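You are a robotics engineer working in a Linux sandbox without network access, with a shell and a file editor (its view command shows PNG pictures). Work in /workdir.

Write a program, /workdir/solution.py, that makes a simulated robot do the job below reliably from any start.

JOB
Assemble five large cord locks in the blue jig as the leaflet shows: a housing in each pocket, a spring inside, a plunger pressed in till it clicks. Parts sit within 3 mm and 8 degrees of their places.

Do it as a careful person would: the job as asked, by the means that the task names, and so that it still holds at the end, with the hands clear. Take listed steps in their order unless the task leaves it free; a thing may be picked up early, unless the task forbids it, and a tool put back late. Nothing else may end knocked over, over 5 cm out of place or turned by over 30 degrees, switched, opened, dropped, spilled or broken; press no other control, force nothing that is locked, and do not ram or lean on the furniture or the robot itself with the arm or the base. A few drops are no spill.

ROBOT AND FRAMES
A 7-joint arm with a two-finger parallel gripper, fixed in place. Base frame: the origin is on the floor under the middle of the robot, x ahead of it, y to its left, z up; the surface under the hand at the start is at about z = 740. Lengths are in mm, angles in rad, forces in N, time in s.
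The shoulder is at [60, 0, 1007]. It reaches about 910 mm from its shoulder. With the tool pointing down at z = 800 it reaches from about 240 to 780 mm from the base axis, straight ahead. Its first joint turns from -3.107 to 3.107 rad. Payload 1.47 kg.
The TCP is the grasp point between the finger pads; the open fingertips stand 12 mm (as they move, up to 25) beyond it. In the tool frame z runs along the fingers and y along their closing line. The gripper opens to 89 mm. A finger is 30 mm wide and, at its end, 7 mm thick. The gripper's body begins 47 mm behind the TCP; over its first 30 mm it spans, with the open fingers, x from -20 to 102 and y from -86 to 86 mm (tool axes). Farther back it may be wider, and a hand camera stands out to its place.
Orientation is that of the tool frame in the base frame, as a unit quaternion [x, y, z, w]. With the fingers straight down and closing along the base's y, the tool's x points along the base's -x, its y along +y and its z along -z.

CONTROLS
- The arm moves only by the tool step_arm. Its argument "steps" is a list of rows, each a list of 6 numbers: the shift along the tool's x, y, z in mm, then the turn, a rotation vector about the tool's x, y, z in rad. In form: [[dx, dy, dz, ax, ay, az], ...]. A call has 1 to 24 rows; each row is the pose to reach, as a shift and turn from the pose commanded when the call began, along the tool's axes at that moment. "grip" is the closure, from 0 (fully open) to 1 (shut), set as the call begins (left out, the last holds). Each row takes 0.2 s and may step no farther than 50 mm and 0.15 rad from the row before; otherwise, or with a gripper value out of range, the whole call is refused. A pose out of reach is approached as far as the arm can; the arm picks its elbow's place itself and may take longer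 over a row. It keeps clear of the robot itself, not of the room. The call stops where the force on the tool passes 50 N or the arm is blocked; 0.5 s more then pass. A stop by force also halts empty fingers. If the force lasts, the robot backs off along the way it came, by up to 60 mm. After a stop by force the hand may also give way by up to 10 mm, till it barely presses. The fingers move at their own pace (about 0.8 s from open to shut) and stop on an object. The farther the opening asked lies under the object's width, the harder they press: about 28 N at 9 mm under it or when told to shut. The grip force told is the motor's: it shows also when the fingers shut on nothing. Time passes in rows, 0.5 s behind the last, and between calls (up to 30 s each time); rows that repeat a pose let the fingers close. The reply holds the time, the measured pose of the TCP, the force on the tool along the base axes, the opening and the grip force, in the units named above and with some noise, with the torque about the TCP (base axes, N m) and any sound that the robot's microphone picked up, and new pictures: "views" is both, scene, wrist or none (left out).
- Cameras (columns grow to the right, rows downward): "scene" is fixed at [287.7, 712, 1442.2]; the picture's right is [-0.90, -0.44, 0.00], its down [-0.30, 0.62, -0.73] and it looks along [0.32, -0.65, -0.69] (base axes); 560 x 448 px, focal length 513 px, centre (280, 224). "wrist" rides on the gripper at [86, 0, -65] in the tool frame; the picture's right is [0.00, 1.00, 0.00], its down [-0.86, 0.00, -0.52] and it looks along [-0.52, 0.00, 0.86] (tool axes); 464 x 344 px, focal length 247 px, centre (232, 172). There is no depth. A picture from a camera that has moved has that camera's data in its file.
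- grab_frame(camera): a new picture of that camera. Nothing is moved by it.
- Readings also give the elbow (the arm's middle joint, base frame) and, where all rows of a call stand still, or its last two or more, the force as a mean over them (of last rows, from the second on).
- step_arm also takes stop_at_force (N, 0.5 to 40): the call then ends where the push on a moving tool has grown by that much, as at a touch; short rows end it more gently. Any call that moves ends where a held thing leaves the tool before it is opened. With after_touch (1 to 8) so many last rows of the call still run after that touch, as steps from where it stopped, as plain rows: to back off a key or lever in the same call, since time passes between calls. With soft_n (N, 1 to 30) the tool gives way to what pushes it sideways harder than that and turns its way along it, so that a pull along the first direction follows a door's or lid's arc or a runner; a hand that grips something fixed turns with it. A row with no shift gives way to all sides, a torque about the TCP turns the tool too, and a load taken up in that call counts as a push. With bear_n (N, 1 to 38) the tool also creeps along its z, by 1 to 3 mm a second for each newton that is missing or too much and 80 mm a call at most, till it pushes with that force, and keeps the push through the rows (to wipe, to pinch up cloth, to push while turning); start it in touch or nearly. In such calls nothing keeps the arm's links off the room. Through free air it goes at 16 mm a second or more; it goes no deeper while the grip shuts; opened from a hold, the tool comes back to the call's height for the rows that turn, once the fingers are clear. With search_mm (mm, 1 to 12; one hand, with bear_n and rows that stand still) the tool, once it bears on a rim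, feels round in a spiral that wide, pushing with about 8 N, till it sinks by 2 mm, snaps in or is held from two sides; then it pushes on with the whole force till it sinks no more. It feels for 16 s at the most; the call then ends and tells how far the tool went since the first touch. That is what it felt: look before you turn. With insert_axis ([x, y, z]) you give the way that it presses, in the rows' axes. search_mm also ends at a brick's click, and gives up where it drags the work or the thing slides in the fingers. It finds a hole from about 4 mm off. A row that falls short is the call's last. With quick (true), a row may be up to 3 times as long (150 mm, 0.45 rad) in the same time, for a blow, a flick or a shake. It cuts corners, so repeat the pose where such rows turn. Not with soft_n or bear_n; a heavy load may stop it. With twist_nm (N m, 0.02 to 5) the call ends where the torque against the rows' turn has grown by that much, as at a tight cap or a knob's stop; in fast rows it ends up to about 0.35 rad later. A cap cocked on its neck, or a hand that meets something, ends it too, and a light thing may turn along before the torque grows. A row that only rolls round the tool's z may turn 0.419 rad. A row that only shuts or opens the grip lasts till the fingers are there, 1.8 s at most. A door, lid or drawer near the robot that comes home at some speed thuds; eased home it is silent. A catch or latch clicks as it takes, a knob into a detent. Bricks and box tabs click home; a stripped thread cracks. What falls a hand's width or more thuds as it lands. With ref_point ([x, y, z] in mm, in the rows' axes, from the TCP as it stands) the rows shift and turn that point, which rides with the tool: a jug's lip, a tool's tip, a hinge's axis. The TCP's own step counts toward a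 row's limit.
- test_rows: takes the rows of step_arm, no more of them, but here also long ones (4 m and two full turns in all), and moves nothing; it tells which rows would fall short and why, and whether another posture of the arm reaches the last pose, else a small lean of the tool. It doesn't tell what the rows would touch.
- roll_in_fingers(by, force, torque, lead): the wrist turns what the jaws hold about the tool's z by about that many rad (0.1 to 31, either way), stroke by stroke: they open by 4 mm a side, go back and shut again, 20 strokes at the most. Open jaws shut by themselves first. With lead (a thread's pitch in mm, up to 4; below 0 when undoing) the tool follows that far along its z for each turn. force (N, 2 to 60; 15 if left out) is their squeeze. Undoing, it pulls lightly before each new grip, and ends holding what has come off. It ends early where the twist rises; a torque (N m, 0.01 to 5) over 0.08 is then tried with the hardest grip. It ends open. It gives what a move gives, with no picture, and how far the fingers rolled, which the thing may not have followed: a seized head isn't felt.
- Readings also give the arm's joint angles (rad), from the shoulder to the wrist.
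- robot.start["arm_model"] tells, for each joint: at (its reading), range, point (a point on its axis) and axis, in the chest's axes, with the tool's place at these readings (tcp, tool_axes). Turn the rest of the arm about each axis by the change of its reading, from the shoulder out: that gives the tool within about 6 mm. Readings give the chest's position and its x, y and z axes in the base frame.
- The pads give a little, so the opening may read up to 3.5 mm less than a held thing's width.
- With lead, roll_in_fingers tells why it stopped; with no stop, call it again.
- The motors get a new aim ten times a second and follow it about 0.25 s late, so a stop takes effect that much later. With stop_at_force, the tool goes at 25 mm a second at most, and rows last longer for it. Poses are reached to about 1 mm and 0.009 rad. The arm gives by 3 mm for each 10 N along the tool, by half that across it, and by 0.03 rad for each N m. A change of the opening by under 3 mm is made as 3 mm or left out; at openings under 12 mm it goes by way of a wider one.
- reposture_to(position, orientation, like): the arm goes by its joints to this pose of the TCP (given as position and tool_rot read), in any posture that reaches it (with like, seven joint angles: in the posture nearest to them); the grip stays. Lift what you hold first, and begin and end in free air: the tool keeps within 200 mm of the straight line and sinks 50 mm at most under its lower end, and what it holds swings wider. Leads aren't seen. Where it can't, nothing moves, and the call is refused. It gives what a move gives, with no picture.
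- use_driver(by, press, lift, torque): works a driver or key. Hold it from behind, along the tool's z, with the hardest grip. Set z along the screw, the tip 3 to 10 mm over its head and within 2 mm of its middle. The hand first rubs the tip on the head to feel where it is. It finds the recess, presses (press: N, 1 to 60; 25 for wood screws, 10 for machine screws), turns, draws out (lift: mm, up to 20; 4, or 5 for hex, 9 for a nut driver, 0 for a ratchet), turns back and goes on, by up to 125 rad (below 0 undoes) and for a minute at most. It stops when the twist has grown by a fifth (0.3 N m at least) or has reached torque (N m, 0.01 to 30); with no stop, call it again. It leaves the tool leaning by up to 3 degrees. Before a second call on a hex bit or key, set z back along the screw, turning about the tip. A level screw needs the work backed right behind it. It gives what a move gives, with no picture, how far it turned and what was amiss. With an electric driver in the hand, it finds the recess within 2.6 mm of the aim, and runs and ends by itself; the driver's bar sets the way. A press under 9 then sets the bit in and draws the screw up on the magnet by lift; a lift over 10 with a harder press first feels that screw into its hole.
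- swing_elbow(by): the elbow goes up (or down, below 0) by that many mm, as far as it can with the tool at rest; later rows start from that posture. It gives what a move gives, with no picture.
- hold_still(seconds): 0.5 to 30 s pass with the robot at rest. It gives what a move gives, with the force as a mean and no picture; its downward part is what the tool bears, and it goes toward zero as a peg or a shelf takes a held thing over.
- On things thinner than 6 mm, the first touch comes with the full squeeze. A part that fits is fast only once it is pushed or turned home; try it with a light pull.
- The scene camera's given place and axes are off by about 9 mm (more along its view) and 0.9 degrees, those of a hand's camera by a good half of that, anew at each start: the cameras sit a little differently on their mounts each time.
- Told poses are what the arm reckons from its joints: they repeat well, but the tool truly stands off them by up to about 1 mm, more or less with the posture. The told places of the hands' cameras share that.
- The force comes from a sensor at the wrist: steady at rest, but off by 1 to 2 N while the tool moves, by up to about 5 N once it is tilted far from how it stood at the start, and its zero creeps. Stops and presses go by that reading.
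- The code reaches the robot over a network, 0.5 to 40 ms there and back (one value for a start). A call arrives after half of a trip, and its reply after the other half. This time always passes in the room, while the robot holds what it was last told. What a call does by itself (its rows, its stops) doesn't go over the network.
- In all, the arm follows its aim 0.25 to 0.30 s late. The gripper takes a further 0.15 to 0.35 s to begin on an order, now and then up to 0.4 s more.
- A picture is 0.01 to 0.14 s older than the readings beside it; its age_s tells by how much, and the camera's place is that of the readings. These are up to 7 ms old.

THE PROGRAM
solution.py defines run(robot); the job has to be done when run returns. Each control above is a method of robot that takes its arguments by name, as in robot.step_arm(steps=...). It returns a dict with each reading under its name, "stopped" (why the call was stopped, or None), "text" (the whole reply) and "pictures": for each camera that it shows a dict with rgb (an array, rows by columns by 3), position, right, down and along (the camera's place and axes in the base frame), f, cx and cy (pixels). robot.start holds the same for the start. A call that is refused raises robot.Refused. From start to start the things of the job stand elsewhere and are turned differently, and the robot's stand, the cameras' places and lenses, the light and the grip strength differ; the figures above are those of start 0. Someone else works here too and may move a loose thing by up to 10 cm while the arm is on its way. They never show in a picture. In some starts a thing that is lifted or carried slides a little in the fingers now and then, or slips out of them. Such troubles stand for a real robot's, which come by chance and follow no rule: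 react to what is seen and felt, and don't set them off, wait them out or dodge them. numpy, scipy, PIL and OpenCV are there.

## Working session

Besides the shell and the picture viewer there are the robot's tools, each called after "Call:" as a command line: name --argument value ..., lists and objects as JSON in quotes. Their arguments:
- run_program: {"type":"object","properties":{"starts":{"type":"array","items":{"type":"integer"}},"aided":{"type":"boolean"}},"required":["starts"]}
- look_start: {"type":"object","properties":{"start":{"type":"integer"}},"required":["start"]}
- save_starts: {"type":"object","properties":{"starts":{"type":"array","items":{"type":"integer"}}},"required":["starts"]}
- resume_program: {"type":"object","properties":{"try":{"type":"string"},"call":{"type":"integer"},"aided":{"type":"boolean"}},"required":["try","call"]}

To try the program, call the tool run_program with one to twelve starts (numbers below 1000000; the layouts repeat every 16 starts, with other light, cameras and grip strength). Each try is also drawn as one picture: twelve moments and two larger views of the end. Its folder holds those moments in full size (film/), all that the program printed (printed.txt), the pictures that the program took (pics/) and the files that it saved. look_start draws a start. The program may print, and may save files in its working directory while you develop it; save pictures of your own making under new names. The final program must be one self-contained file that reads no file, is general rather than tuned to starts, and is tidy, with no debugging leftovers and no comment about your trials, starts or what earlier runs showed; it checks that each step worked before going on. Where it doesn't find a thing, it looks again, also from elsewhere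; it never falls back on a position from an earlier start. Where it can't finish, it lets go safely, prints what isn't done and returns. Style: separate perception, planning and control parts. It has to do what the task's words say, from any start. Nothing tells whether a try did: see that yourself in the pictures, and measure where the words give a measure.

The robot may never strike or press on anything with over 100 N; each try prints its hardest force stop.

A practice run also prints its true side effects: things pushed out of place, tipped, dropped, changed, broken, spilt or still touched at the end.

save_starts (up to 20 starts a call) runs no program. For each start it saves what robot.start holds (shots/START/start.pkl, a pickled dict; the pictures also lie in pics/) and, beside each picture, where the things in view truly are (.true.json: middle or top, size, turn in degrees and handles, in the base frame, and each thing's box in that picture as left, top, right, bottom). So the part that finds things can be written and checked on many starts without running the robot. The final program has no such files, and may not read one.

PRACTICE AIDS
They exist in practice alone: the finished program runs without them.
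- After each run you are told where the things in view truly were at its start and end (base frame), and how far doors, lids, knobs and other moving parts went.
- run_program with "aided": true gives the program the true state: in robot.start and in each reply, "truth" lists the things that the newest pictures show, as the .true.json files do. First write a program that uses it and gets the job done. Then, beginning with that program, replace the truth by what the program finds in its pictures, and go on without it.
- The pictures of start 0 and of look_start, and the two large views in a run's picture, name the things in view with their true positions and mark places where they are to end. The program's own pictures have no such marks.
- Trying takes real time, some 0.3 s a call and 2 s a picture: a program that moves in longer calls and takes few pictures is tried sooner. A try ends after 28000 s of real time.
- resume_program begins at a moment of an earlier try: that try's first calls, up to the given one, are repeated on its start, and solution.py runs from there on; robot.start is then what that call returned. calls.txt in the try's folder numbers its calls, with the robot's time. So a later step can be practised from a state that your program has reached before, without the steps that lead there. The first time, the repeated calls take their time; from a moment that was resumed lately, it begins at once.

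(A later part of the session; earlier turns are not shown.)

```bash
cd /workdir && cat src/26_parts.py src/28_world.py
```

```text
# ======================================================================
# Perception: the parts
# ======================================================================

SIDEWAYS = np.array([[math.cos(a), math.sin(a)] for a in np.radians(np.arange(-87, 88, 6))])


class Clues:
    """What one view says about parts, with the ground and the known parts allowed for."""

    def __init__(self, view, ground, known=()):
        self.view, self.table = view, ground.frame.p[2]
        self.ground = ground.seen_from(view)
        self.open = view.unmasked * (1 - cv2.dilate(cover(view, known), disc(3)))
        tabs = cv2.dilate(((self.ground > 0) & (self.ground < POCKET_FLOOR)).astype(np.uint8), disc(5))
        self.maps = {}
        for shiny, like, trust in ((False, view.dark, self.open), (True, view.wire, self.open * (1 - tabs))):
            doubt = np.where(self.ground > 5, np.float32(0.45), np.float32(1))    # raised ground may hide a part
            votes = cv2.copyMakeBorder(((like - (1 - like) * doubt) * trust)[1:-1, 1:], 1, 1, 1, 0, cv2.BORDER_CONSTANT)
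            self.maps[shiny] = like, trust, np.cumsum(votes, axis=1)

    def likeness(self, kind):
        return self.maps[kind is SPRING][0]

    def trust(self, kind):
        return self.maps[kind is SPRING][1]

    def running_votes(self, kind):
        """Sums along each row of +1 where the picture looks like this kind and -1 where it doesn't."""
        return self.maps[kind is SPRING][2]

    def sight(self, points):
        """The share of these points that nothing known hides."""
        return self.shown(points).mean()

    def shown(self, points):
        uv = self.view.project(points)
        return (sample(self.open, uv) > 0.99) & (sample(self.ground, uv) < points[:, 2] - self.table + 2.5)

    def gains(self, kind, turns, places):
        """The votes, in square mm, under the part's silhouette: a row for each
        orientation, a column for each place."""
        middle, uv = places.mean(axis=0), self.view.project(places).astype(np.float32)
        total = 0
        for piece in kind.bulk:
            outlines = self.view.project(piece @ turns.transpose(0, 2, 1) + middle) - self.view.project(middle)
            top, bottom = outlines[..., 1].min(axis=1), outlines[..., 1].max(axis=1)
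            count = 6 + int((bottom - top).max() / 4)
            ys = top[:, None] + (bottom - top)[:, None] * (np.arange(count) + 0.5) / count
            for side in (-1, 1):
                extents = (outlines @ (SIDEWAYS * (side, 1)).T).max(axis=1)
                xs = side * ((extents[:, None] - ys[..., None] * SIDEWAYS[:, 1]) / SIDEWAYS[:, 0]).min(axis=2)
                ends = np.stack([xs - 0.5, ys], axis=-1).astype(np.float32)[:, :, None] + uv
                sums = sample(self.running_votes(kind), ends, border=cv2.BORDER_REPLICATE).sum(axis=1)
                total = total + side * sums * ((bottom - top) / count)[:, None]
        return total / self.view.scale(middle) ** 2

    def edges(self, part, reach):
        """Matches for the part's outline."""
        points, normals = outline_points(self.view, [part.pose(piece) for piece in part.kind.pieces], 2)
        shown = self.shown(points) & (sample(self.open, self.view.project(points) + 2 * normals) > 0.99)
        image, least = (-self.view.gleam, 0.03) if part.kind is SPRING else (self.view.lightness, 0.06)
        return EdgeMatch(self.view, part.pose.inverse()(points[shown]), self.view.project(points[shown]),
                         normals[shown], image, reach, least)

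    def openings(self, part):
        """For each opening that faces the camera: its middle, and points and normals of its rim."""
        eye = part.pose.inverse()(self.view.pose.p)
        for rim, normal in part.kind.openings:
            if unit(eye - rim[0]) @ normal > 0.45:
                points, normals = outline_points(self.view, [part.pose(rim)], 2)
                shown = self.shown(points)
                yield part.pose(rim.mean(axis=0)), points[shown], normals[shown]

    def rims(self, part, reach):
        """Matches for the rims of the part's openings."""
        return [EdgeMatch(self.view, part.pose.inverse()(points), self.view.project(points), normals,
                          self.view.value, reach, 0.03) for _, points, normals in self.openings(part)]

    def tally(self, part):
        """Hits and tries of four tests: edges on the outline, openings darker than
        their rims, the kind's look within the outline, and that look beyond it."""
        view, sums = self.view, np.zeros((4, 2))
        match = self.edges(part, 2)
        sums[0] = (np.abs(match.errors(part.pose)) < 1.2).sum(), match.asked
        for middle, points, _ in self.openings(part):
            inner, outer = (sample(view.value, view.project(middle + k * (points - middle))) for k in (0.6, 1.2))
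            sums[1] += (inner < 0.85 * outer).sum(), len(points)
        points, normals = outline_points(view, [part.pose(piece) for piece in part.kind.pieces], 2)
        inner = part.pose.p + (points - part.pose.p) * np.resize([0.3, 0.55, 0.8], (len(points), 1))
        for row, uv, use in ((2, view.project(inner), self.shown(points)), (3, view.project(points) + 4 * normals, 1)):
            trust = sample(self.trust(part.kind), uv) * use
            sums[row] = sample(self.likeness(part.kind), uv) @ trust, trust.sum()
        return sums


class Finder:
    """Finds parts in a set of views and fits their models to them."""

    def __init__(self, views, ground, known=()):
        self.ground = ground
        self.clues = [Clues(view, ground, known) for view in views]

    def best_clues(self, place, count=5):
        """The views that show this place most closely and most wholly."""
        probes = place + box((-10, 0, 10), (-10, 0, 10), (0, 12))
        sights = [(clues.sight(probes), clues) for clues in self.clues]
        sights.sort(key=lambda pair: -pair[0] ** 2 * pair[1].view.scale(place))
        return [clues for sight, clues in sights[:count] if sight > 0.3]

    def spots(self, kind, region):
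        """Places in the region (a mask of cells) where the views agree on something of this kind's look."""
        ground, merit = self.ground, np.zeros(Relief.SHAPE, np.float32)
        for height in (5, 12, 19, 27):
            weights = [clues.trust(kind) * (clues.ground < height) for clues in self.clues]
            share, count = ground.mosaic([c.view for c in self.clues], [c.likeness(kind) for c in self.clues],
                                         weights, height)
            share *= (ground.heights < height) & (ground.heights > height - 22)
            merit = np.maximum(merit, cv2.GaussianBlur(share * np.minimum(count / 1.5, 1), (0, 0), 2.5))
        merit *= region
        spots = []
        while merit.max() > (0.3 if kind is SPRING else 0.5) and len(spots) < 45:
            y, x = np.unravel_index(merit.argmax(), merit.shape)
            spots.append(ground.frame([*(ground.CORNER + (x, y)), ground.heights[y, x] + 5]))
            cv2.circle(merit, (int(x), int(y)), 13 if kind is SPRING else 17, 0, -1)
        return spots

    def guesses(self, kinds, place, clues, radius=12):
        """For each kind and way to rest, the pose near the place that covers the most votes."""
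        ground, found = self.ground, []
        pitch = 1.0 if kinds[0] is SPRING else 1.5
        grid = place + box(*[np.arange(-radius, radius + 0.1, pitch)] * 2, (0,))
        lowest, highest = ground.under(grid), ground.under(grid, 2)
        for level in np.unique(lowest):
            spots = grid[(lowest == level) & (highest < level + 4.5)]
            if len(spots) * pitch ** 2 < 40:
                continue
            for kind in kinds:
                for rest in kind.rests:
                    spots[:, 2] = level + kind.lift(rest)
                    turns = np.array([rot_z(yaw) @ rest for yaw in kind.yaws(rest)])
                    gains = sum(c.gains(kind, turns, spots) for c in clues) / len(clues)
                    i, j = np.unravel_index(gains.argmax(), gains.shape)
                    found.append(Part(kind, Pose(spots[j], turns[i]), gains[i, j]))
        return sorted(found, key=lambda part: -part.score)

    def refine(self, part, clues, give=(3, 3, 0.3, 0.01, 0.01, 0.5), reaches=(3.5, 2.5, 2)):
        """The part moved onto the edges; `give` says how far each coordinate may be off."""
        start, step = part.pose, np.zeros(6)
        for reach in reaches:
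            now = Part(part.kind, start.nudged(step * SMALL_TURNS))
            matches = [match for c in clues for match in [c.edges(now, reach)] + c.rims(now, min(reach, 2.5))]
            step = solve(lambda x: np.concatenate([m.errors(start.nudged(x * SMALL_TURNS)) for m in matches]),
                         step, reach / 3, 2.5 * SMALL_TURNS / give)
        part = Part(part.kind, start.nudged(step * SMALL_TURNS))
        part.score = self.rate(part, clues)
        return part

    @staticmethod
    def rate(part, clues):
        """Near 1 if the silhouette is filled, stands free and has edges and openings where it should."""
        sums = sum(c.tally(part) for c in clues)
        edged, opened, filled, spilt = (sums[:, 0] + (0, 3, 0, 0)) / (sums[:, 1] + 5)
        part.detail = edged, opened, filled, spilt
        return float(edged * (filled - 0.5 * spilt) + 0.4 * (opened - 0.6))

    def improve(self, fit, clues):
        """The fit, or a better one with the part the other way round or leaning."""
        if fit.kind is not SPRING:
            twin = self.refine(fit.end_for_end(), clues)
            fit = twin if twin.score > fit.score + (0.1 if twin.pose.R[2, 2] < -0.5 else 0.0) else fit
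        if self.ground.headroom(fit.vertices, 6) < -1 and fit.score < 0.9:
            leaning = self.refine(fit, clues, give=(3, 3, 2, 0.4, 0.4, 0.5), reaches=(4, 3, 2.5, 2))
            fit = leaning if leaning.score > fit.score + 0.12 else fit
        return fit

    def identify(self, kinds, place, radius=12):
        """The part of one of these kinds that best explains the views near the place, or None."""
        clues = self.best_clues(place)
        guesses = self.guesses(kinds, place, clues[:4], radius) if clues else []
        fits = [self.refine(guess, clues) for guess in guesses[:4] if guess.score > max(0, 0.7 * guesses[0].score)]
        return self.improve(max(fits, key=lambda part: part.score), clues) if fits else None

    def search(self, kinds, region):
        """All likely parts of these kinds in the region, the likeliest first."""
        found = []
        for alike in ([k for k in kinds if k is not SPRING], [k for k in kinds if k is SPRING]):
            for place in self.spots(alike[0], region) if alike else ():
                if not any(np.linalg.norm((part.pose.p - place)[:2]) < 9 and part.score > 0.6 for part in found):
                    found += filter(None, [self.identify(alike, place)])
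        kept = []
        for part in sorted(found, key=lambda part: -part.score):
            if all(np.linalg.norm((part.pose.p - other.pose.p)[:2]) > 0.5 * (part.kind.size[1] + other.kind.size[1]) for other in kept):
                kept.append(part)
        return kept
# ======================================================================
# Perception: what is known of the bench
# ======================================================================

LIKELY = {HOUSING: 0.5, SPRING: 0.18, PLUNGER: 0.45}    # scores from which a fit counts as a part
SURE = {HOUSING: 0.7, SPRING: 0.3, PLUNGER: 0.7}
FLIGHT_LEVEL = 40                                        # above any loose part, wherever it may have got to


class Bench:
    """The jig, the things around it, the loose parts and the parts in their seats."""

    def __init__(self, jig, views):
        self.jig, self.ground = jig, jig_relief(jig)
        self.bars = add_bars(self.ground, views)
        self.loose = []
        self.counts = [0 for _ in POCKETS]               # how many of its three parts each pocket holds
        self.take_stock(views, 275)

    def take_stock(self, views, half_width):
        """Find all loose parts and obstacles anew, from views of the whole bench."""
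        foot, slope = leaflet_foot(self.jig, views)
        self.field = np.zeros(Relief.SHAPE, np.float32)
        corners = [(x, y) for x in (-half_width, half_width) for y in (-320, foot + slope * x - 3)]
        paint_hull(self.field, corners - Relief.CORNER, 1)
        self.loose = []
        self.notice(views, self.jig.p, 600)
        sure = [part for part in self.parts() if part.score > SURE[part.kind]]
        self.obstacles = other_things(self.ground, views, sure, foot, slope)
        for bar, x in itertools.product(self.bars, POCKET_XS):
            self.obstacles.add(self.ground.into(bar(rectangle(x, 0, 4, 4))), PEG_HEIGHT)

    def parts(self, without=None):
        return [part for part in self.loose + self.seated() if part is not without]

    def seated(self, but=None):
        return [Part(kind, self.seat(kind, pocket), 1.0)
                for pocket in POCKETS if pocket != but for kind in KINDS[:self.counts[pocket]]]

    def seat(self, kind, pocket):
        return self.jig * Pose([POCKET_XS[pocket], 0, kind.seat])

    def on_jig(self, part):
        return bool(np.all(np.abs(self.ground.into(part.pose.p)[:2]) < np.array(JIG_SIZE[:2]) / 2))

    def relief(self, without=None):
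        return self.obstacles.with_parts(self.parts(without))

    def airspace(self):
        """The relief to keep above on the way from place to place."""
        return Relief(self.jig, np.maximum(self.relief().heights, FLIGHT_LEVEL))

    def forget(self, place, radius):
        self.loose = [part for part in self.loose if part.distance(place) > radius]

    def notice(self, views, place, radius, least=LIKELY):
        """Add the parts that the views show near this place and that weren't known."""
        region = np.zeros(Relief.SHAPE, np.float32)
        cv2.circle(region, tuple(int(v) for v in self.ground.into(place)[:2] - Relief.CORNER), radius, 1, -1)
        found = Finder(views, self.ground, self.parts()).search(KINDS[min(self.counts):], region * self.field)
        found = [part for part in found if part.score > least[part.kind]
                 and all(other.distance(part.pose.p) > 8 for other in self.parts())]
        for part in found:
            pocket = min(POCKETS, key=lambda k: part.distance(self.seat(HOUSING, k).p))
            seat = self.seat(HOUSING, pocket)
            if part.kind is HOUSING and part.pose.R[2, 2] > 0.99 and np.linalg.norm(part.pose.p - seat.p) < 3:
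                self.counts[pocket] = 1
            else:
                self.loose.append(part)
        return found

    def confirm(self, part, views, turned=True):
        """Fit a known part to new views; False if it doesn't show in them.
        With `turned` it may have been turned or shifted a little since it was last seen."""
        finder = Finder(views, self.ground, self.parts(part))
        fit = finder.refine(part, finder.clues, reaches=(5, 3, 2))
        if turned:
            fit = finder.improve(fit, finder.clues)
            if fit.score < SURE[part.kind]:
                fit = max(filter(None, [fit, finder.identify([part.kind], part.pose.p)]), key=lambda p: p.score)
        log("   confirm", part.kind.name, part.pose.gap(fit.pose), fit.score, fit.detail)
        if fit.score > 0.6 * LIKELY[part.kind]:
            part.pose, part.score = fit.pose, fit.score
        return fit.score > 0.6 * LIKELY[part.kind]

    def count_in(self, pocket, view):
        """How many parts a view from straight above shows to be seated in the pocket."""
        seat, finder = self.seat(HOUSING, pocket), Finder([view], self.ground, self.loose + self.seated(but=pocket))
        fit = finder.refine(Part(HOUSING, seat), finder.clues)
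        edged = sum((np.abs(rim.errors(fit.pose)) < 1).sum() / max(rim.asked, 1) for rim in finder.clues[0].rims(fit, 2))
        blue = sample(view.blue, view.project(seat(box(range(-10, 11), range(-6, 7), (18,))))).mean()
        mouth = sample(view.value, view.project(seat(box(np.linspace(-5, 5, 15), np.linspace(-2.8, 2.8, 9), (24,)))))
        darkest, usual, brightest = np.percentile(mouth, (3, 50, 97))
        shine, offset = spring_ring(view, self.seat(SPRING, pocket))
        log("   seat", pocket, seat.gap(fit.pose)[:2], "rim", edged, "blue", blue, "ring", shine, offset, "mouth", darkest, usual, brightest)
        if blue > 0.4 or edged < 0.55 or fit.distance(seat.p) > 2.5:
            return 0
        if shine > 0.15 or brightest > 0.9:
            return 2
        return 3 if darkest > 0.45 * usual and self.counts[pocket] >= 2 else 1


def spring_ring(view, seat):
    """How far the brightest ring near a spring's seat outshines its middle, and how far it is off."""
    centres = box(np.arange(-3, 3.1, 0.3), np.arange(-1.8, 1.9, 0.3), (8,))
    around = loft([(0, 3.9, 3.9)], count=24)
    ring, middle = (sample(view.value, view.project(seat(centres[:, None] + k * around))) for k in (1, 0.3))
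    shine = np.percentile(ring, 35, axis=1) - middle.mean(axis=1)
    return float(shine.max()), centres[shine.argmax(), :2]
```

```bash
cd /workdir && cat src/30_kinematics.py src/32_grasps.py
```

```text
# ======================================================================
# Planning: postures and routes
# ======================================================================

class Kinematics:
    """The arm's joints: which posture reaches a pose, and which one the
    controller, moving its joints as little as it can, gets to along a way."""

    LEVER = np.array([1, 1, 1, 250.0, 250.0, 250.0])
    SWIVEL_COST = np.array([0, 0, 1.0, 0, 0.35, 0, 0.03])

    def __init__(self, start):
        model = start["arm_model"]
        chest = Pose(start["chest position"], np.array(start["chest axes"]).T)
        self.at = np.array(model["at"])
        self.low, self.high = np.array(model["range"]).T
        self.points = chest(model["point"])
        self.axes = unit(np.array(model["axis"]) @ chest.R.T)
        self.tool = chest * Pose(model["tcp"], np.array(model["tool_axes"]).T)
        self.shoulder, elbow, wrist = self.points[[1, 3, 4]]
        self.stretch = np.linalg.norm(elbow - self.shoulder) + np.linalg.norm(wrist - elbow) - 4
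        wrist = self.tool.inverse()(wrist)
        self.wrist_aside, self.wrist_back = math.hypot(wrist[0], wrist[1]), wrist[2]

    def forward(self, joints):
        """The tool's pose, the places of the joints and the Jacobian."""
        R, p = np.eye(3), np.zeros(3)
        axes, points = np.empty((7, 3)), np.empty((7, 3))
        for i, turn in enumerate(joints - self.at):
            axes[i], points[i] = R @ self.axes[i], R @ self.points[i] + p
            R = R @ rot(self.axes[i] * turn)
            p = points[i] - R @ self.points[i]
        tool = Pose(p, R) * self.tool
        return tool, points, np.c_[np.cross(axes, tool.p - points), axes].T * self.LEVER[:, None]

    def outward(self, point):
        return heading(np.asarray(point)[:2] - self.shoulder[:2])

    def may_reach(self, pose):
        x, y, z = (self.shoulder - pose.p) @ pose.R
        return math.hypot(math.hypot(x, y) - self.wrist_aside, z - self.wrist_back) < self.stretch

    def awkwardness(self, joints):
        return float(self.SWIVEL_COST @ joints ** 2 + 12 * (self.past_comfort(joints) ** 2).sum())

    def nimble(self, joints):
        """False near postures from which the tool can't go every way."""
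        return np.linalg.svd(self.forward(joints)[2], compute_uv=False)[-1] > 45

    def past_comfort(self, joints):
        return joints - np.clip(joints, self.low + 0.45, self.high - 0.45)

    def converge(self, joints, goal, steps, ease=0.0):
        """Joints that reach the goal, or None; `ease` slides them toward comfort."""
        for k in range(steps):
            tool, points, jacobian = self.forward(joints)
            miss = tool.gap(goal) * self.LEVER
            easing = ease if k < steps - 8 else 0.0
            if np.abs(miss).max() < 0.3 and not easing:
                within = np.all(joints > self.low + 0.1) and np.all(joints < self.high - 0.1)
                return joints if within and np.linalg.norm(points[4] - self.shoulder) < self.stretch + 1 else None
            wish = -easing * (self.SWIVEL_COST * joints + 12 * self.past_comfort(joints))
            wish = np.clip(wish, -0.3, 0.3)
            step = wish + jacobian.T @ np.linalg.solve(jacobian @ jacobian.T + 4 * np.eye(6), miss - jacobian @ wish)
            joints = joints + step * min(1.0, 0.4 / (np.abs(step).max() + 1e-9))
        return None

    def posture(self, pose):
        """An easy, elbow-up posture for the pose, or None."""
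        if not self.may_reach(pose):
            return None
        turn = self.outward(pose([0, 0, self.wrist_back]))
        roll = wrap(turn - heading(np.cross(UP, pose.R[:, 1])))
        best = None
        for swivel in (0.0, 0.8, -0.8):
            last = np.clip(wrap(roll - 0.5 * swivel), -2.6, 2.6)
            joints = self.converge(np.array([turn - 0.7 * swivel, 0.5, swivel, 1.7, 0, 0.8, last]), pose, 30, 0.6)
            if joints is not None and (best is None or self.awkwardness(joints) < self.awkwardness(best)):
                best = joints
            if best is not None and self.awkwardness(best) < 0.5:
                break
        return best if best is not None and self.awkwardness(best) < 2.2 else None

    def follow(self, joints, start, goal):
        """The postures along the straight way, or None where it can't be gone."""
        postures = []
        for pose in between(start, goal, 20.0, 0.07):
            before, joints = joints, self.converge(joints, pose, 8)
            if joints is None or np.abs(joints - before).max() > 0.35:
                return None
            postures.append(joints)
        return postures

    def sweep(self, first, last, depth=3):
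        """Postures that lead to the last one by joint moves in which the tool hardly sags."""
        middle = (first + last) / 2
        place = (self.forward(first)[0].p + self.forward(last)[0].p) / 2
        if depth == 0 or self.forward(middle)[0].p[2] > place[2] - 25:
            return [last]
        for _ in range(4):
            tool, _, jacobian = self.forward(middle)
            middle[:4] += np.linalg.pinv(jacobian[:3, :4]) @ (place - tool.p)
        return self.sweep(first, middle, depth - 1) + self.sweep(middle, last, depth - 1)

    def link_points(self, joints):
        """Points on the underside of the forearm and the wrist."""
        points = self.forward(joints)[1]
        centres = np.array([points[3], (points[3] + points[4]) / 2, points[4], (points[4] + points[6]) / 2, points[6]])
        around = 55 * unit(box((-1, 0, 1), (-1, 0, 1), (-1, -0.1)))
        return (centres[:, None] + around).reshape(-1, 3)


class Router:
    """Finds ways for the hand that keep clear of what stands on the bench."""

    def __init__(self, kinematics):
        self.kinematics = kinematics

    def clear(self, postures, relief, load):
        for joints in postures:
            tool = self.kinematics.forward(joints)[0]
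            if relief.headroom(np.vstack([tool(load), self.kinematics.link_points(joints)]), 8) < 6:
                return False
        return True

    def routes(self, joints, start, goal, relief, load, then=None, lowest=0):
        """Ways up, across and down, the lowest first. Each is a list of legs
        (pose, posture); a leg without a posture is a straight line. `load` has
        the points of the hand and of what it holds, `then` is a pose to go on to."""
        arm = self.kinematics
        end = arm.posture(then or goal)
        if end is None:
            return
        if then is not None:
            end = (arm.follow(end, then, goal) or [end])[-1]
        for height in [TABLE_Z + h for h in (0, 75, 90, 105, 120, 140, 180, 240, 320) if h >= lowest]:
            first, second = (pose.shifted(UP * max(0.0, height - pose.p[2])) for pose in (start, goal))
            rise = arm.follow(joints, start, first)
            if rise is None:
                continue
            across = arm.follow(rise[-1], first, second)
            sink = across and arm.follow(across[-1], second, goal)
            if sink and arm.awkwardness(sink[-1]) < arm.awkwardness(end) + 0.35 \
                    and (then is None or arm.follow(sink[-1], goal, then)) and self.clear(across[::2], relief, load):
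                yield [(first, None), (second, None), (goal, None)]
            back = arm.follow(end, goal, second)
            if back and height >= TABLE_Z + 110:
                stops = arm.sweep(rise[-1], back[-1])
                passed = [q for a, b in zip(rise[-1:] + stops, stops)
                          for q in np.linspace(a, b, 4 + int(np.abs(b - a).max() / 0.08))]
                if self.clear(passed, relief, np.vstack([load, load + (0, 0, 15)])):
                    yield [(first, None), *[(arm.forward(q)[0], q) for q in stops[:-1]], (second, back[-1]), (goal, None)]

    def viewpoint(self, target, eye, relief, mount, load, yaw=None, above_centre=0.17):
        """A pose from which the hand camera, at `eye` or drawn back from there
        as far as need be, has the target in view beyond the fingers."""
        arm = self.kinematics
        outward = arm.outward(target)
        look_angle = math.atan2(-mount.R[0, 2], mount.R[2, 2])
        for back, up in ((0, 0), (0, 25), (-35, 0), (35, 0), (-35, 35), (35, 30), (-80, 20), (70, 10), (70, 50),
                         (110, 20), (-80, 80), (150, 30), (200, 50), (200, 130)):
            place = eye - back * rot_z(outward)[:, 0] + up * UP
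            for facing in ([] if yaw is None else [yaw]) + [outward]:
                ray = (target - place) @ rot_z(facing)
                R = hand_axes(facing, look_angle + math.atan2(ray[0], -ray[2]) - above_centre)
                pose = Pose(place - R @ mount.p, R)
                joints = arm.posture(pose) if relief.headroom(pose(load), 8) > 8 else None
                if joints is not None and arm.nimble(joints) and self.clear([joints], relief, load):
                    return pose
        return None
# ======================================================================
# Planning: grasps and places
# ======================================================================

TILTS = np.radians([0, 10, -10, 20, -20, 30, -30, 35, -35, 40, -40, 45, -45, 50, 55, 60])
FINGER_GAPS = ((5.0, 2, 0.0), (2.5, 1, 0.4), (1.3, 0, 1.2))    # gap beside the part, margin to the ground, cost
RELEASE_GAP = 3.5


class Target:
    """Where a part is to come to rest and how far above that it may be let go.
    An `exact` target, a seat in the jig, needs a firm and square grip."""

    def __init__(self, pose, drop, exact, cost=0.0):
        self.pose, self.drop, self.exact, self.cost = pose, drop, exact, cost


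class Move:
    """One pick and place: `hold` is the tool's pose in the part's frame."""

    def __init__(self, part, grip, opening, hold, target, drop, cost):
        self.part, self.grip, self.opening, self.hold = part, grip, opening, hold
        self.target, self.drop, self.cost = target, drop, cost

    @property
    def pick(self):
        return self.part.pose * self.hold

    @property
    def place(self):
        return self.target.pose.shifted(UP * self.drop) * self.hold


def spins(pose, count):
    return [pose * Pose(R=rot_z(2 * math.pi * k / count)) for k in range(count)]


def stances(part):
    """The frames that fit the part equally well and put different axes between the fingers."""
    if part.kind is not SPRING:
        return [part]
    axis = part.pose.R[:, 2] * (1 if part.pose.R[2, 2] >= 0 else -1)
    across = unit(np.cross(UP if axis[2] < 0.99 else [0, 1, 0], axis))
    level = Pose(part.pose.p, np.c_[across, np.cross(axis, across), axis])
    if axis[2] > 0.9:
        return [Part(SPRING, pose) for pose in spins(level, 24)[:12]]
    rolled = [Part(SPRING, level * Pose(R=rot_z(angle))) for angle in (0, 0.25, -0.25)]
    return rolled + [stance.end_for_end() for stance in rolled]


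def skew_grips(part):
    """Grips on the ends or on opposite corners of a lying part: good enough to move it."""
    vertices, up, grips = part.kind.vertices, UP @ part.pose.R, []
    for angle in np.radians([0, 22, -22, 45, -45, 68, -68]) if part.lying else ():
        axis = unit(rot_z(angle) @ (part.pose.R[:, 2] * (1, 1, 0))) @ part.pose.R
        along = vertices @ axis
        ends = [vertices[side * along > (side * along).max() - 0.5] for side in (-1, 1)]
        patches = [end.mean(axis=0) + np.linspace(-0.5, 0.5, 8)[:, None] * np.ptp(end @ up) * up for end in ends]
        grips.append(Grip(axis, round(float(np.ptp(along)), 1), patches, 0.4 * bool(angle), square=False))
    return grips


def lean_cost(R, outward):
    """What an orientation of the tool costs; infinite where the camera or one finger would hang low."""
    if abs(R[2, 1]) > 0.4 or R[2, 0] < -0.72 or R[2, 2] > -0.48:
        return math.inf
    return 0.5 * math.acos(min(1.0, -R[2, 2])) ** 2 + abs(R[2, 1]) + 0.01 * wrap(heading(R[:, 1]) + math.pi / 2 - outward) ** 4


def contact_quality(patch, places, R, reach):
    """For each place of the tool: how long the contact with the pads is, and what it costs."""
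    local = (patch - places[:, None]) @ R
    touching = (np.abs(local[..., 0]) < FINGER_HALF_WIDTH - 2) & (local[..., 2] < reach - 0.7) & (local[..., 2] > -10)
    weights = touching / np.maximum(touching.sum(axis=1, keepdims=True), 1)
    middles = np.einsum("np,npk->nk", weights, local)
    spans = np.sqrt(12 * np.einsum("np,npk->n", weights, (local - middles[:, None]) ** 2))
    return spans, 2 * ramp(spans, 8, 0) ** 2 + 0.15 * ramp(touching.mean(axis=1), 0.7, 0) + 0.01 * np.abs(middles[:, 0])


class Approach:
    """A part, a grip and an orientation of the tool, with the places at which that clears the ground."""

    ALONG = np.arange(-24, 24.1, 2)

    def __init__(self, planner, part, grip, R):
        self.planner, self.part, self.grip, self.R = planner, part, grip, R
        self.near = Pose(part.pose.p - 22 * R[:, 2] + 8 * UP, R)
        self.cost = grip.cost + lean_cost(R, planner.kinematics.outward(part.pose.p))

    @cached_property
    def placings(self):
        """Rows of x, y, z, opening, length of contact and cost."""
        R, grip, reach = self.R, self.grip, finger_reach(self.grip.width)
        if not self.planner.kinematics.may_reach(self.near) or self.planner.is_barred(self.near):
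            return np.zeros((0, 6))
        level = unit(np.cross(R[:, 1], UP))
        upward, rows = np.cross(level, R[:, 1]), []
        for gap, margin, gap_cost in FINGER_GAPS:
            openings = grip.width, grip.width + 2 * gap
            lowest = self.part.pose(grip.middle) - reach * R[:, 2] + self.ALONG[:, None] * level
            for _ in range(1 if upward[2] > 0.999 else 3):
                lowest -= self.planner.room(lowest, R, openings, margin)[:, None] * upward
            rises = np.tile(np.arange(0.0, 26), len(lowest))
            places = np.repeat(lowest, 26, axis=0) + rises[:, None] * upward
            within = (places + reach * R[:, 2] - self.part.pose.p) @ upward < 28
            contacts = np.array([contact_quality(self.part.pose(patch), places[within], R, reach) for patch in grip.patches])
            spans, costs = contacts[:, 0].min(axis=0), contacts[:, 1].max(axis=0)
            costs += gap_cost + 0.03 * ramp(rises[within], 3, 0)
            rows.append(np.c_[places[within], np.full(len(spans), openings[1]), spans, costs][spans > (1 if grip.square else 2.5)])
        return np.vstack(rows)

    def move_to(self, target):
        """The best move to that target, or None."""
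        carry = target.pose * self.part.pose.inverse()
        rows = self.placings[self.placings[:, 4] > (5 if target.exact else 0)]
        if not len(rows) or not self.planner.kinematics.may_reach((carry * self.near).shifted(UP * target.drop)):
            return None
        for cheapest in np.array_split(rows[rows[:, 5].argsort()], 1 + len(rows) // 300):
            room = self.planner.room(carry(cheapest[:, :3]), carry.R @ self.R, (self.grip.width + 2 * RELEASE_GAP,), 1)
            drops = np.maximum(0, -room)
            costs = cheapest[:, 5] + 0.015 * (drops - drops.min()) \
                + np.where(drops > target.drop, math.inf, 0.4 * ramp(target.drop - drops, 1.5, 0))
            k = costs.argmin()
            if costs[k] < math.inf:
                hold = self.part.pose.inverse() * Pose(cheapest[k, :3], self.R)
                return Move(self.part, self.grip, cheapest[k, 3], hold, target, drops[k], costs[k])
        return None


class GraspPlanner:
    """Finds the cheapest way to take a part to one of some targets in one grasp."""

    def __init__(self, kinematics, relief, barred=()):
        self.kinematics, self.relief = kinematics, relief
        self.barred = barred         # poses of the tool at which a grasp has failed
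        self.postures = {}

    def is_barred(self, pose):
        return any(np.abs(pose.gap(other) / (30, 30, 30, 0.3, 0.3, 0.3)).max() < 1 for other in self.barred)

    def posture_cost(self, pose):
        key = tuple(np.round(np.r_[pose.p / 8, pose.R.ravel() * 100]))
        if key not in self.postures:
            arm, cost = self.kinematics, math.inf
            joints = arm.posture(pose)
            if joints is not None and self.relief.headroom(arm.link_points(joints), 8) > 10 \
                    and arm.follow(joints, pose, pose.shifted(50 * UP)):
                cost = 0.3 * arm.awkwardness(joints) + (0 if arm.nimble(joints) else 1.5)
            self.postures[key] = cost
        return self.postures[key]

    def room(self, places, R, openings, margin):
        """How far the hand could sink from each place, with the fingers at any of these openings."""
        fingers = np.vstack([finger_points(opening, 3.0) for opening in openings]) @ R.T
        body = body_points(max(openings)) @ R.T
        fingers, body = (points[points[:, 2] < fingers[:, 2].min() + top] for points, top in ((fingers, 45), (body, 130)))
        return np.minimum(self.relief.headrooms(places, fingers, margin) - 1, self.relief.headrooms(places, body, 6) - 5)

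    def approaches(self, part):
        found = []
        pairs = list(itertools.product(stances(part), part.kind.grips)) + [(part, grip) for grip in skew_grips(part)]
        for (stance, grip), side in itertools.product(pairs, (1, -1)):
            closing = side * stance.pose.R @ grip.axis
            if abs(closing[2]) < 0.4:
                down = unit(closing * closing[2] - UP)
                upright = np.c_[np.cross(closing, down), closing, down]
                found += [Approach(self, stance, grip, upright @ rot_y(tilt)) for tilt in TILTS]
        return found

    def best_move(self, approaches, targets):
        options = [(approach.cost + target.cost + lean_cost(target.pose.R @ approach.part.pose.R.T @ approach.R,
                                                            self.kinematics.outward(target.pose.p)), approach, target)
                   for approach in approaches for target in targets if approach.grip.square or not target.exact]
        best, least, patience = None, math.inf, 60
        for cost, approach, target in sorted(options, key=lambda option: option[0]):
            if cost >= least - 0.2 or patience == 0:
                break
            move = approach.move_to(target)
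            if move is not None and cost + move.cost < least:
                move.cost += cost + self.posture_cost(move.pick)
                if move.cost < least and move.cost + self.posture_cost(move.place) < least:
                    move.cost += self.posture_cost(move.place)
                    best, least = move, move.cost
            patience -= move is not None and best is not None
        return best


def seat_targets(kind, seat):
    """A spring goes in best with the fingers closing across the housing, where it has the least room."""
    if kind is SPRING:
        return [Target(pose, kind.drop, True, cost) for pose, cost in zip(spins(seat, 4), (0.2, 0, 0.2, 0))]
    return [Target(pose, kind.drop, True) for pose in spins(seat, 2)]


def free_spots(relief, shoulder, count=2):
    """Places on the bare table in front of the jig, in easy reach and with room all round."""
    room = cv2.distanceTransform((relief.heights < 0.5).astype(np.uint8), cv2.DIST_L2, 5)
    local = box(np.arange(-200, 201, 10), np.arange(-220, -59, 10), (0,))
    cells, places = (local[:, :2] - Relief.CORNER).astype(int), relief.frame(local)
    merit = np.minimum(room[cells[:, 1], cells[:, 0]], 70) - 0.03 * np.abs(local[:, 0]) \
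        - 0.2 * np.abs(np.linalg.norm((places - shoulder)[:, :2], axis=1) - 450)
    spots = []
    for _ in range(count):
        spots.append(places[merit.argmax()])
        merit[np.linalg.norm(places - spots[-1], axis=1) < 70] = -math.inf
    return spots


def table_rests(kind):
    """The orientations in which a part may be set down, with their costs. From the
    last one a plunger, which can't stand, tips over on its face."""
    if kind is PLUNGER:
        return [(ON_FACE, 0.0), (ON_EDGE, 0.6), (rot_x(0.8), 0.6)]
    return [(UPRIGHT, 0.0), (ON_FACE, 0.3)] + [(ON_EDGE, 0.6)] * (kind is HOUSING)


def plan_move(planner, part, seat=None):
    """A move that takes the part to its seat, or else to a place on the table
    from which it can be taken there; without a seat, to any free place."""
    kind, approaches = part.kind, planner.approaches(part)
    if not any(len(approach.placings) for approach in approaches):
        return None
    targets = [] if seat is None else seat_targets(kind, seat)
    best = planner.best_move(approaches, targets)
    if best is not None and best.cost < (1.25 if part.lying else 0.7):
        return best
    for spot, (rest, cost) in itertools.product(free_spots(planner.relief, planner.kinematics.shoulder), table_rests(kind)):
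        stops = []
        for turn in np.arange(8 if abs(rest[2, 2]) < 0.9 else 2) * math.pi / 4:
            pose = Pose(spot + UP * kind.lift(rest), rot_z(planner.kinematics.outward(spot) + turn) @ rest)
            onward = planner.best_move(planner.approaches(Part(kind, pose)), targets) if targets else None
            total = cost + 0.4 + (0 if seat is None else 2.5 if onward is None else onward.cost)
            stops += [Target(same, 1.5, False, total) for same in spins(pose, 4 if kind is SPRING else 2)]
        move = planner.best_move(approaches, stops)
        if move is not None:
            return move if best is None or move.cost < best.cost else best
    return best
```

```bash
cd /workdir && cat src/40_arm.py src/45_pilot.py src/50_handling.py
```

```text
# ======================================================================
# Control: the arm
# ======================================================================

class Trouble(Exception):
    """A step didn't work."""


class Blocked(Trouble):
    """A grasp didn't work, and isn't to be tried the same way again."""


class Missing(Trouble):
    """A part isn't where it was thought to be."""

    def __init__(self, place):
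        super().__init__("it is gone from its place")
        self.place = place


class Arm:
    """Straight moves, touches and grips; it keeps count of the commanded pose,
    from which the robot measures its rows."""

    def __init__(self, robot):
        self.robot = robot
        self.reading = robot.start
        self.aim = self.pose
        self.held = None             # the width of what the fingers hold

    @property
    def pose(self):
        return tool_pose(self.reading)

    @property
    def joints(self):
        return np.array(self.reading["joint angles"])

    @property
    def opening(self):
        return self.reading["opening"]

    @property
    def force(self):
        return np.array(self.reading["force"])

    @property
    def sounds(self):
        return str(self.reading.get("heard", ""))

    def check_hold(self):
        if self.held and (self.opening < 4 or "left the tool" in str(self.reading["stopped"])):
            self.held = None
            raise Trouble("it slipped out of the fingers")

    def rows(self, poses):
        steps = [self.aim.gap(pose) for pose in poses]
        return [[float(v) for v in np.r_[s[:3] @ self.aim.R, s[3:] @ self.aim.R]] for s in steps]

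    def run_rows(self, poses, **options):
        """Go through the poses; True if nothing stopped the tool on the way."""
        for k in range(0, len(poses), 24):
            part = poses[k:k + 24]
            start = self.aim
            self.reading = self.robot.step_arm(steps=self.rows(part), **options)
            self.aim = part[-1]
            miss = self.pose.gap(self.aim)
            if self.reading["stopped"] or np.linalg.norm(miss[:3]) > 12 or np.linalg.norm(miss[3:]) > 0.08:
                self.aim = self.pose
                way = part[-1].p - start.p
                if "row's line" in self.reading["text"] and np.linalg.norm(way) > 1:
                    way = unit(way)
                    self.aim = Pose(start.p + way * (way @ (self.pose.p - start.p)), start.R)
                log("stop", self.reading["stopped"], miss) if "as was asked" not in str(self.reading["stopped"]) else None
                self.check_hold()
                return False
            self.check_hold()
        return True

    def line(self, goal, mm=40.0, rad=0.13, rest=0, **options):
        return self.run_rows(between(self.aim, goal, mm, rad) + [goal] * rest, **options)

    def settle(self, tolerance=0.5):
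        """Take out what the readings still show between the tool and its aim."""
        goal = self.aim
        for _ in range(4):
            miss = self.pose.gap(goal)
            if np.linalg.norm(miss[:2]) < tolerance and abs(miss[2]) < 1.5 * tolerance \
                    and np.linalg.norm(miss[3:]) < 0.008:
                break
            self.run_rows([goal.nudged(0.7 * miss)] * 2)
            self.aim = goal

    def feel(self, shift, force, mm=1.0):
        """Move by `shift` till the push has grown by `force`; True at a touch."""
        return not self.line(self.aim.shifted(shift), mm=mm, stop_at_force=force)

    def swing(self, goal, joints):
        """Go by the joints; True if the tool got there."""
        quaternion = Rotation.from_matrix(goal.R).as_quat()
        try:
            self.reading = self.robot.reposture_to(
                position=goal.p.tolist(), orientation=quaternion.tolist(), like=joints.tolist())
        except self.robot.Refused as refusal:
            log("refused", refusal, self.joints, joints)
            return False
        arrived = not self.reading["stopped"] and np.linalg.norm(self.pose.p - goal.p) < 8
        self.aim = goal if arrived else self.pose
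        self.check_hold()
        return arrived

    def shove(self, shift, rows=2):
        """Shift the aim against something that holds the tool back."""
        poses = [self.aim.shifted(shift * (k + 1) / rows) for k in range(rows)]
        self.reading = self.robot.step_arm(steps=self.rows(poses))
        self.aim = self.pose if self.reading["stopped"] else poses[-1]

    def open_to(self, width):
        self.held = None
        self.reading = self.robot.step_arm(steps=[[0] * 6], grip=float(np.clip(1 - width / FULL_OPENING, 0, 1)))

    def grip(self):
        """Shut the fingers; returns the width that they stop at."""
        self.open_to(0)
        self.held = self.opening if self.opening > 4 else None
        return self.opening

    def mean_force(self):
        self.reading = self.robot.hold_still(seconds=0.5)
        self.check_hold()
        return np.array(self.reading.get("mean force", self.force))


def between(start, goal, mm, rad):
    """Evenly spaced poses on the straight way from start (left out) to goal."""
    step = start.gap(goal)
    count = max(1, math.ceil(np.linalg.norm(step[:3]) / mm), math.ceil(np.linalg.norm(step[3:]) / rad))
    return [start.nudged(step * k / count) for k in range(1, count + 1)]
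# ======================================================================
# Control: going places and taking pictures
# ======================================================================

class Pilot:
    """Takes the hand to poses and viewpoints, over what is known of the bench."""

    def __init__(self, robot):
        self.robot, self.arm = robot, Arm(robot)
        self.kinematics = Kinematics(robot.start)
        self.router = Router(self.kinematics)
        self.camera = Camera(robot.start)

    def travel(self, goal, relief, cargo=None, then=None):
        """Go to the goal, in a posture that can go on to `then`; True if it got
        there. `cargo` has the points of a held thing in the tool frame."""
        arm = self.arm
        load = hand_points(arm.opening, 6)
        load = load if cargo is None else np.vstack([load, cargo])
        for lowest in (0, 0, 140, 240):
            legs = next(self.router.routes(arm.joints, arm.aim, goal, relief, load, then, lowest), None)
            if legs is None:
                log("no route", arm.joints, arm.aim.p, goal.p)
                return False
            if all(self.fly(pose, joints) for pose, joints in legs) and np.linalg.norm(arm.pose.p - goal.p) < 3:
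                return True
        return False

    def fly(self, pose, joints):
        if joints is not None:
            return self.arm.swing(pose, joints)
        return np.abs(self.arm.aim.gap(pose) * Kinematics.LEVER).max() < 0.05 or self.arm.line(pose)

    def picture(self):
        self.arm.run_rows([self.arm.aim], views="wrist")
        return View(self.arm.reading, self.camera)

    def look(self, target, eye, relief, yaw=None):
        """A view of the target from about `eye`, or None."""
        pose = self.router.viewpoint(target, eye, relief, self.camera.mount, hand_points(self.arm.opening, 8), yaw)
        return self.picture() if pose is not None and self.travel(pose, relief) else None
# ======================================================================
# Control: picking, placing and pressing
# ======================================================================

TOUCH = 3.5                          # the force that counts as a touch
PROBES = [(0, 0), (0, 1.6), (0, -1.6), (1.7, 0), (-1.7, 0), (0, 3.2), (0, -3.2)]    # around a seat, in the jig's axes


class Handler:
    """The steps of handling one part. Each raises Trouble if it doesn't work."""

    def __init__(self, pilot, bench):
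        self.pilot, self.arm, self.bench = pilot, pilot.arm, bench

    def go(self, goal, cargo=None, then=None):
        if not self.pilot.travel(goal, self.bench.airspace(), cargo, then):
            raise Trouble("no way there")

    def above(self, pose, points, height):
        """The pose raised till these points of the tool frame are that high over all that is near."""
        lack = height - self.bench.relief().headroom(pose(points), 10)
        return pose.shifted(UP * max(lack, 0.0))

    def hover(self, move):
        """Go over the part with the fingers set for it; returns the view from there."""
        self.arm.open_to(move.opening)
        self.go(self.above(move.pick, finger_points(move.opening), 14), then=move.pick)
        return self.pilot.picture()

    def pick(self, move):
        arm, goal = self.arm, move.pick
        top = Pose([*goal.p[:2], arm.aim.p[2]], goal.R)
        arm.line(top)
        arm.settle()
        if arm.feel(goal.p - top.p, TOUCH, mm=2.0):
            short = arm.pose.p[2] - goal.p[2]
            log("pick touch", short)
            if short > 2.5:
                arm.line(top)
                raise Blocked("the fingers met something on the way down")
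            arm.line(goal.shifted(UP * (short + 0.7)))
        arm.settle()
        taken_at = arm.pose
        width = arm.grip()
        log("grip", width, "miss", goal.gap(taken_at))
        fits = -4 < width - move.grip.width < 1.5 if move.grip.square else width > 5
        if not fits:
            arm.open_to(move.opening)
            arm.line(top)
            raise Blocked(f"the fingers closed to {width:.1f} mm")
        miss = goal.gap(taken_at).reshape(2, 3) @ goal.R * ((1, 0, 1), (0, 1, 0))    # the fingers take out the rest
        move.hold = move.hold * Pose(miss[0], rot(miss[1]))
        arm.line(top, mm=15.0)
        keep("lift", self.pilot.picture() and arm.reading, move)

    def carry(self, move):
        """Bring the held part over its target."""
        cargo = move.hold.inverse()(move.part.kind.vertices)
        load = np.vstack([cargo, finger_points(move.opening)])
        over = self.above(move.place, load, 10)
        if move.target.exact:
            self.go(over.shifted(-30 * self.bench.jig.R[:, 1]), cargo, then=move.place)
            view = self.pilot.picture()
            keep("hand", self.arm.reading, move)
            self.arm.line(over)
        else:
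            self.go(over, cargo, then=move.place)

    def lower(self, move):
        """Let the part down till it touches; at a seat, try around it till it goes in."""
        arm, goal = self.arm, move.place
        entry = -self.bench.relief().headroom((goal * move.hold.inverse())(move.part.kind.vertices), 3)
        height = max(entry, 0) + 5
        for probe in PROBES if move.target.exact else PROBES[:1]:
            start = goal.shifted(self.bench.jig.R @ (*probe, height))
            arm.line(start, mm=10.0)
            arm.settle()
            arm.feel(-UP * (height + 2), TOUCH)
            log("lower", probe, "at", self.bench.jig.R.T @ (arm.pose.p - goal.p))
            if arm.pose.p[2] < goal.p[2] + 4.5:
                return
            arm.line(start, mm=5.0)
        raise Trouble("it doesn't go in" if move.target.exact else "something is in the way")

    def let_go(self, move):
        """Open a little and rise straight up."""
        arm = self.arm
        arm.open_to(arm.held + 2 * RELEASE_GAP + 1)
        arm.line(arm.aim.shifted(UP * 12), mm=6.0)
        arm.line(arm.aim.shifted(UP * 25))

    def put_back(self, move):
        cargo = move.hold.inverse()(move.part.kind.vertices)
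        self.go(self.above(move.pick, np.vstack([cargo, finger_points(move.opening)]), 10), cargo, then=move.pick)
        self.arm.feel(move.pick.p - self.arm.aim.p, TOUCH, mm=1.5)
        self.let_go(move)

    def press(self, pocket):
        """Push the plunger down with the shut fingertips; True if it clicked."""
        arm, jig = self.arm, self.bench.jig
        top = Pose(jig([POCKET_XS[pocket], 0, PLUNGER_TOP + finger_reach(0)]), hand_axes(heading(jig.R[:, 1])))
        arm.open_to(0)
        self.go(top.shifted(UP * 14), then=top)
        arm.settle()
        free = arm.mean_force()
        touched = arm.feel(-UP * 19, TOUCH)
        log("press touch", touched, arm.pose.p - top.p)
        clicked = False
        if touched and arm.pose.p[2] < top.p[2] + 8:
            start = arm.pose
            for _ in range(16):
                push, drift = arm.force - free, arm.pose.p - start.p
                if clicked or push[2] > 34 or drift[2] < -6:
                    break
                aside = np.clip(0.2 * push - 0.8 * drift, -1.5, 1.5) * (1, 1, 0)
                arm.shove(aside - UP * (3.5 if push[2] < 15 else 1.8))
                clicked = "snap" in arm.sounds or "click" in arm.sounds
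                log("   push", arm.force - free, arm.pose.p - start.p, arm.sounds)
            arm.shove(start.p - arm.aim.p, rows=3)
        arm.line(top.shifted(UP * 25), mm=12.0)
        return clicked
```

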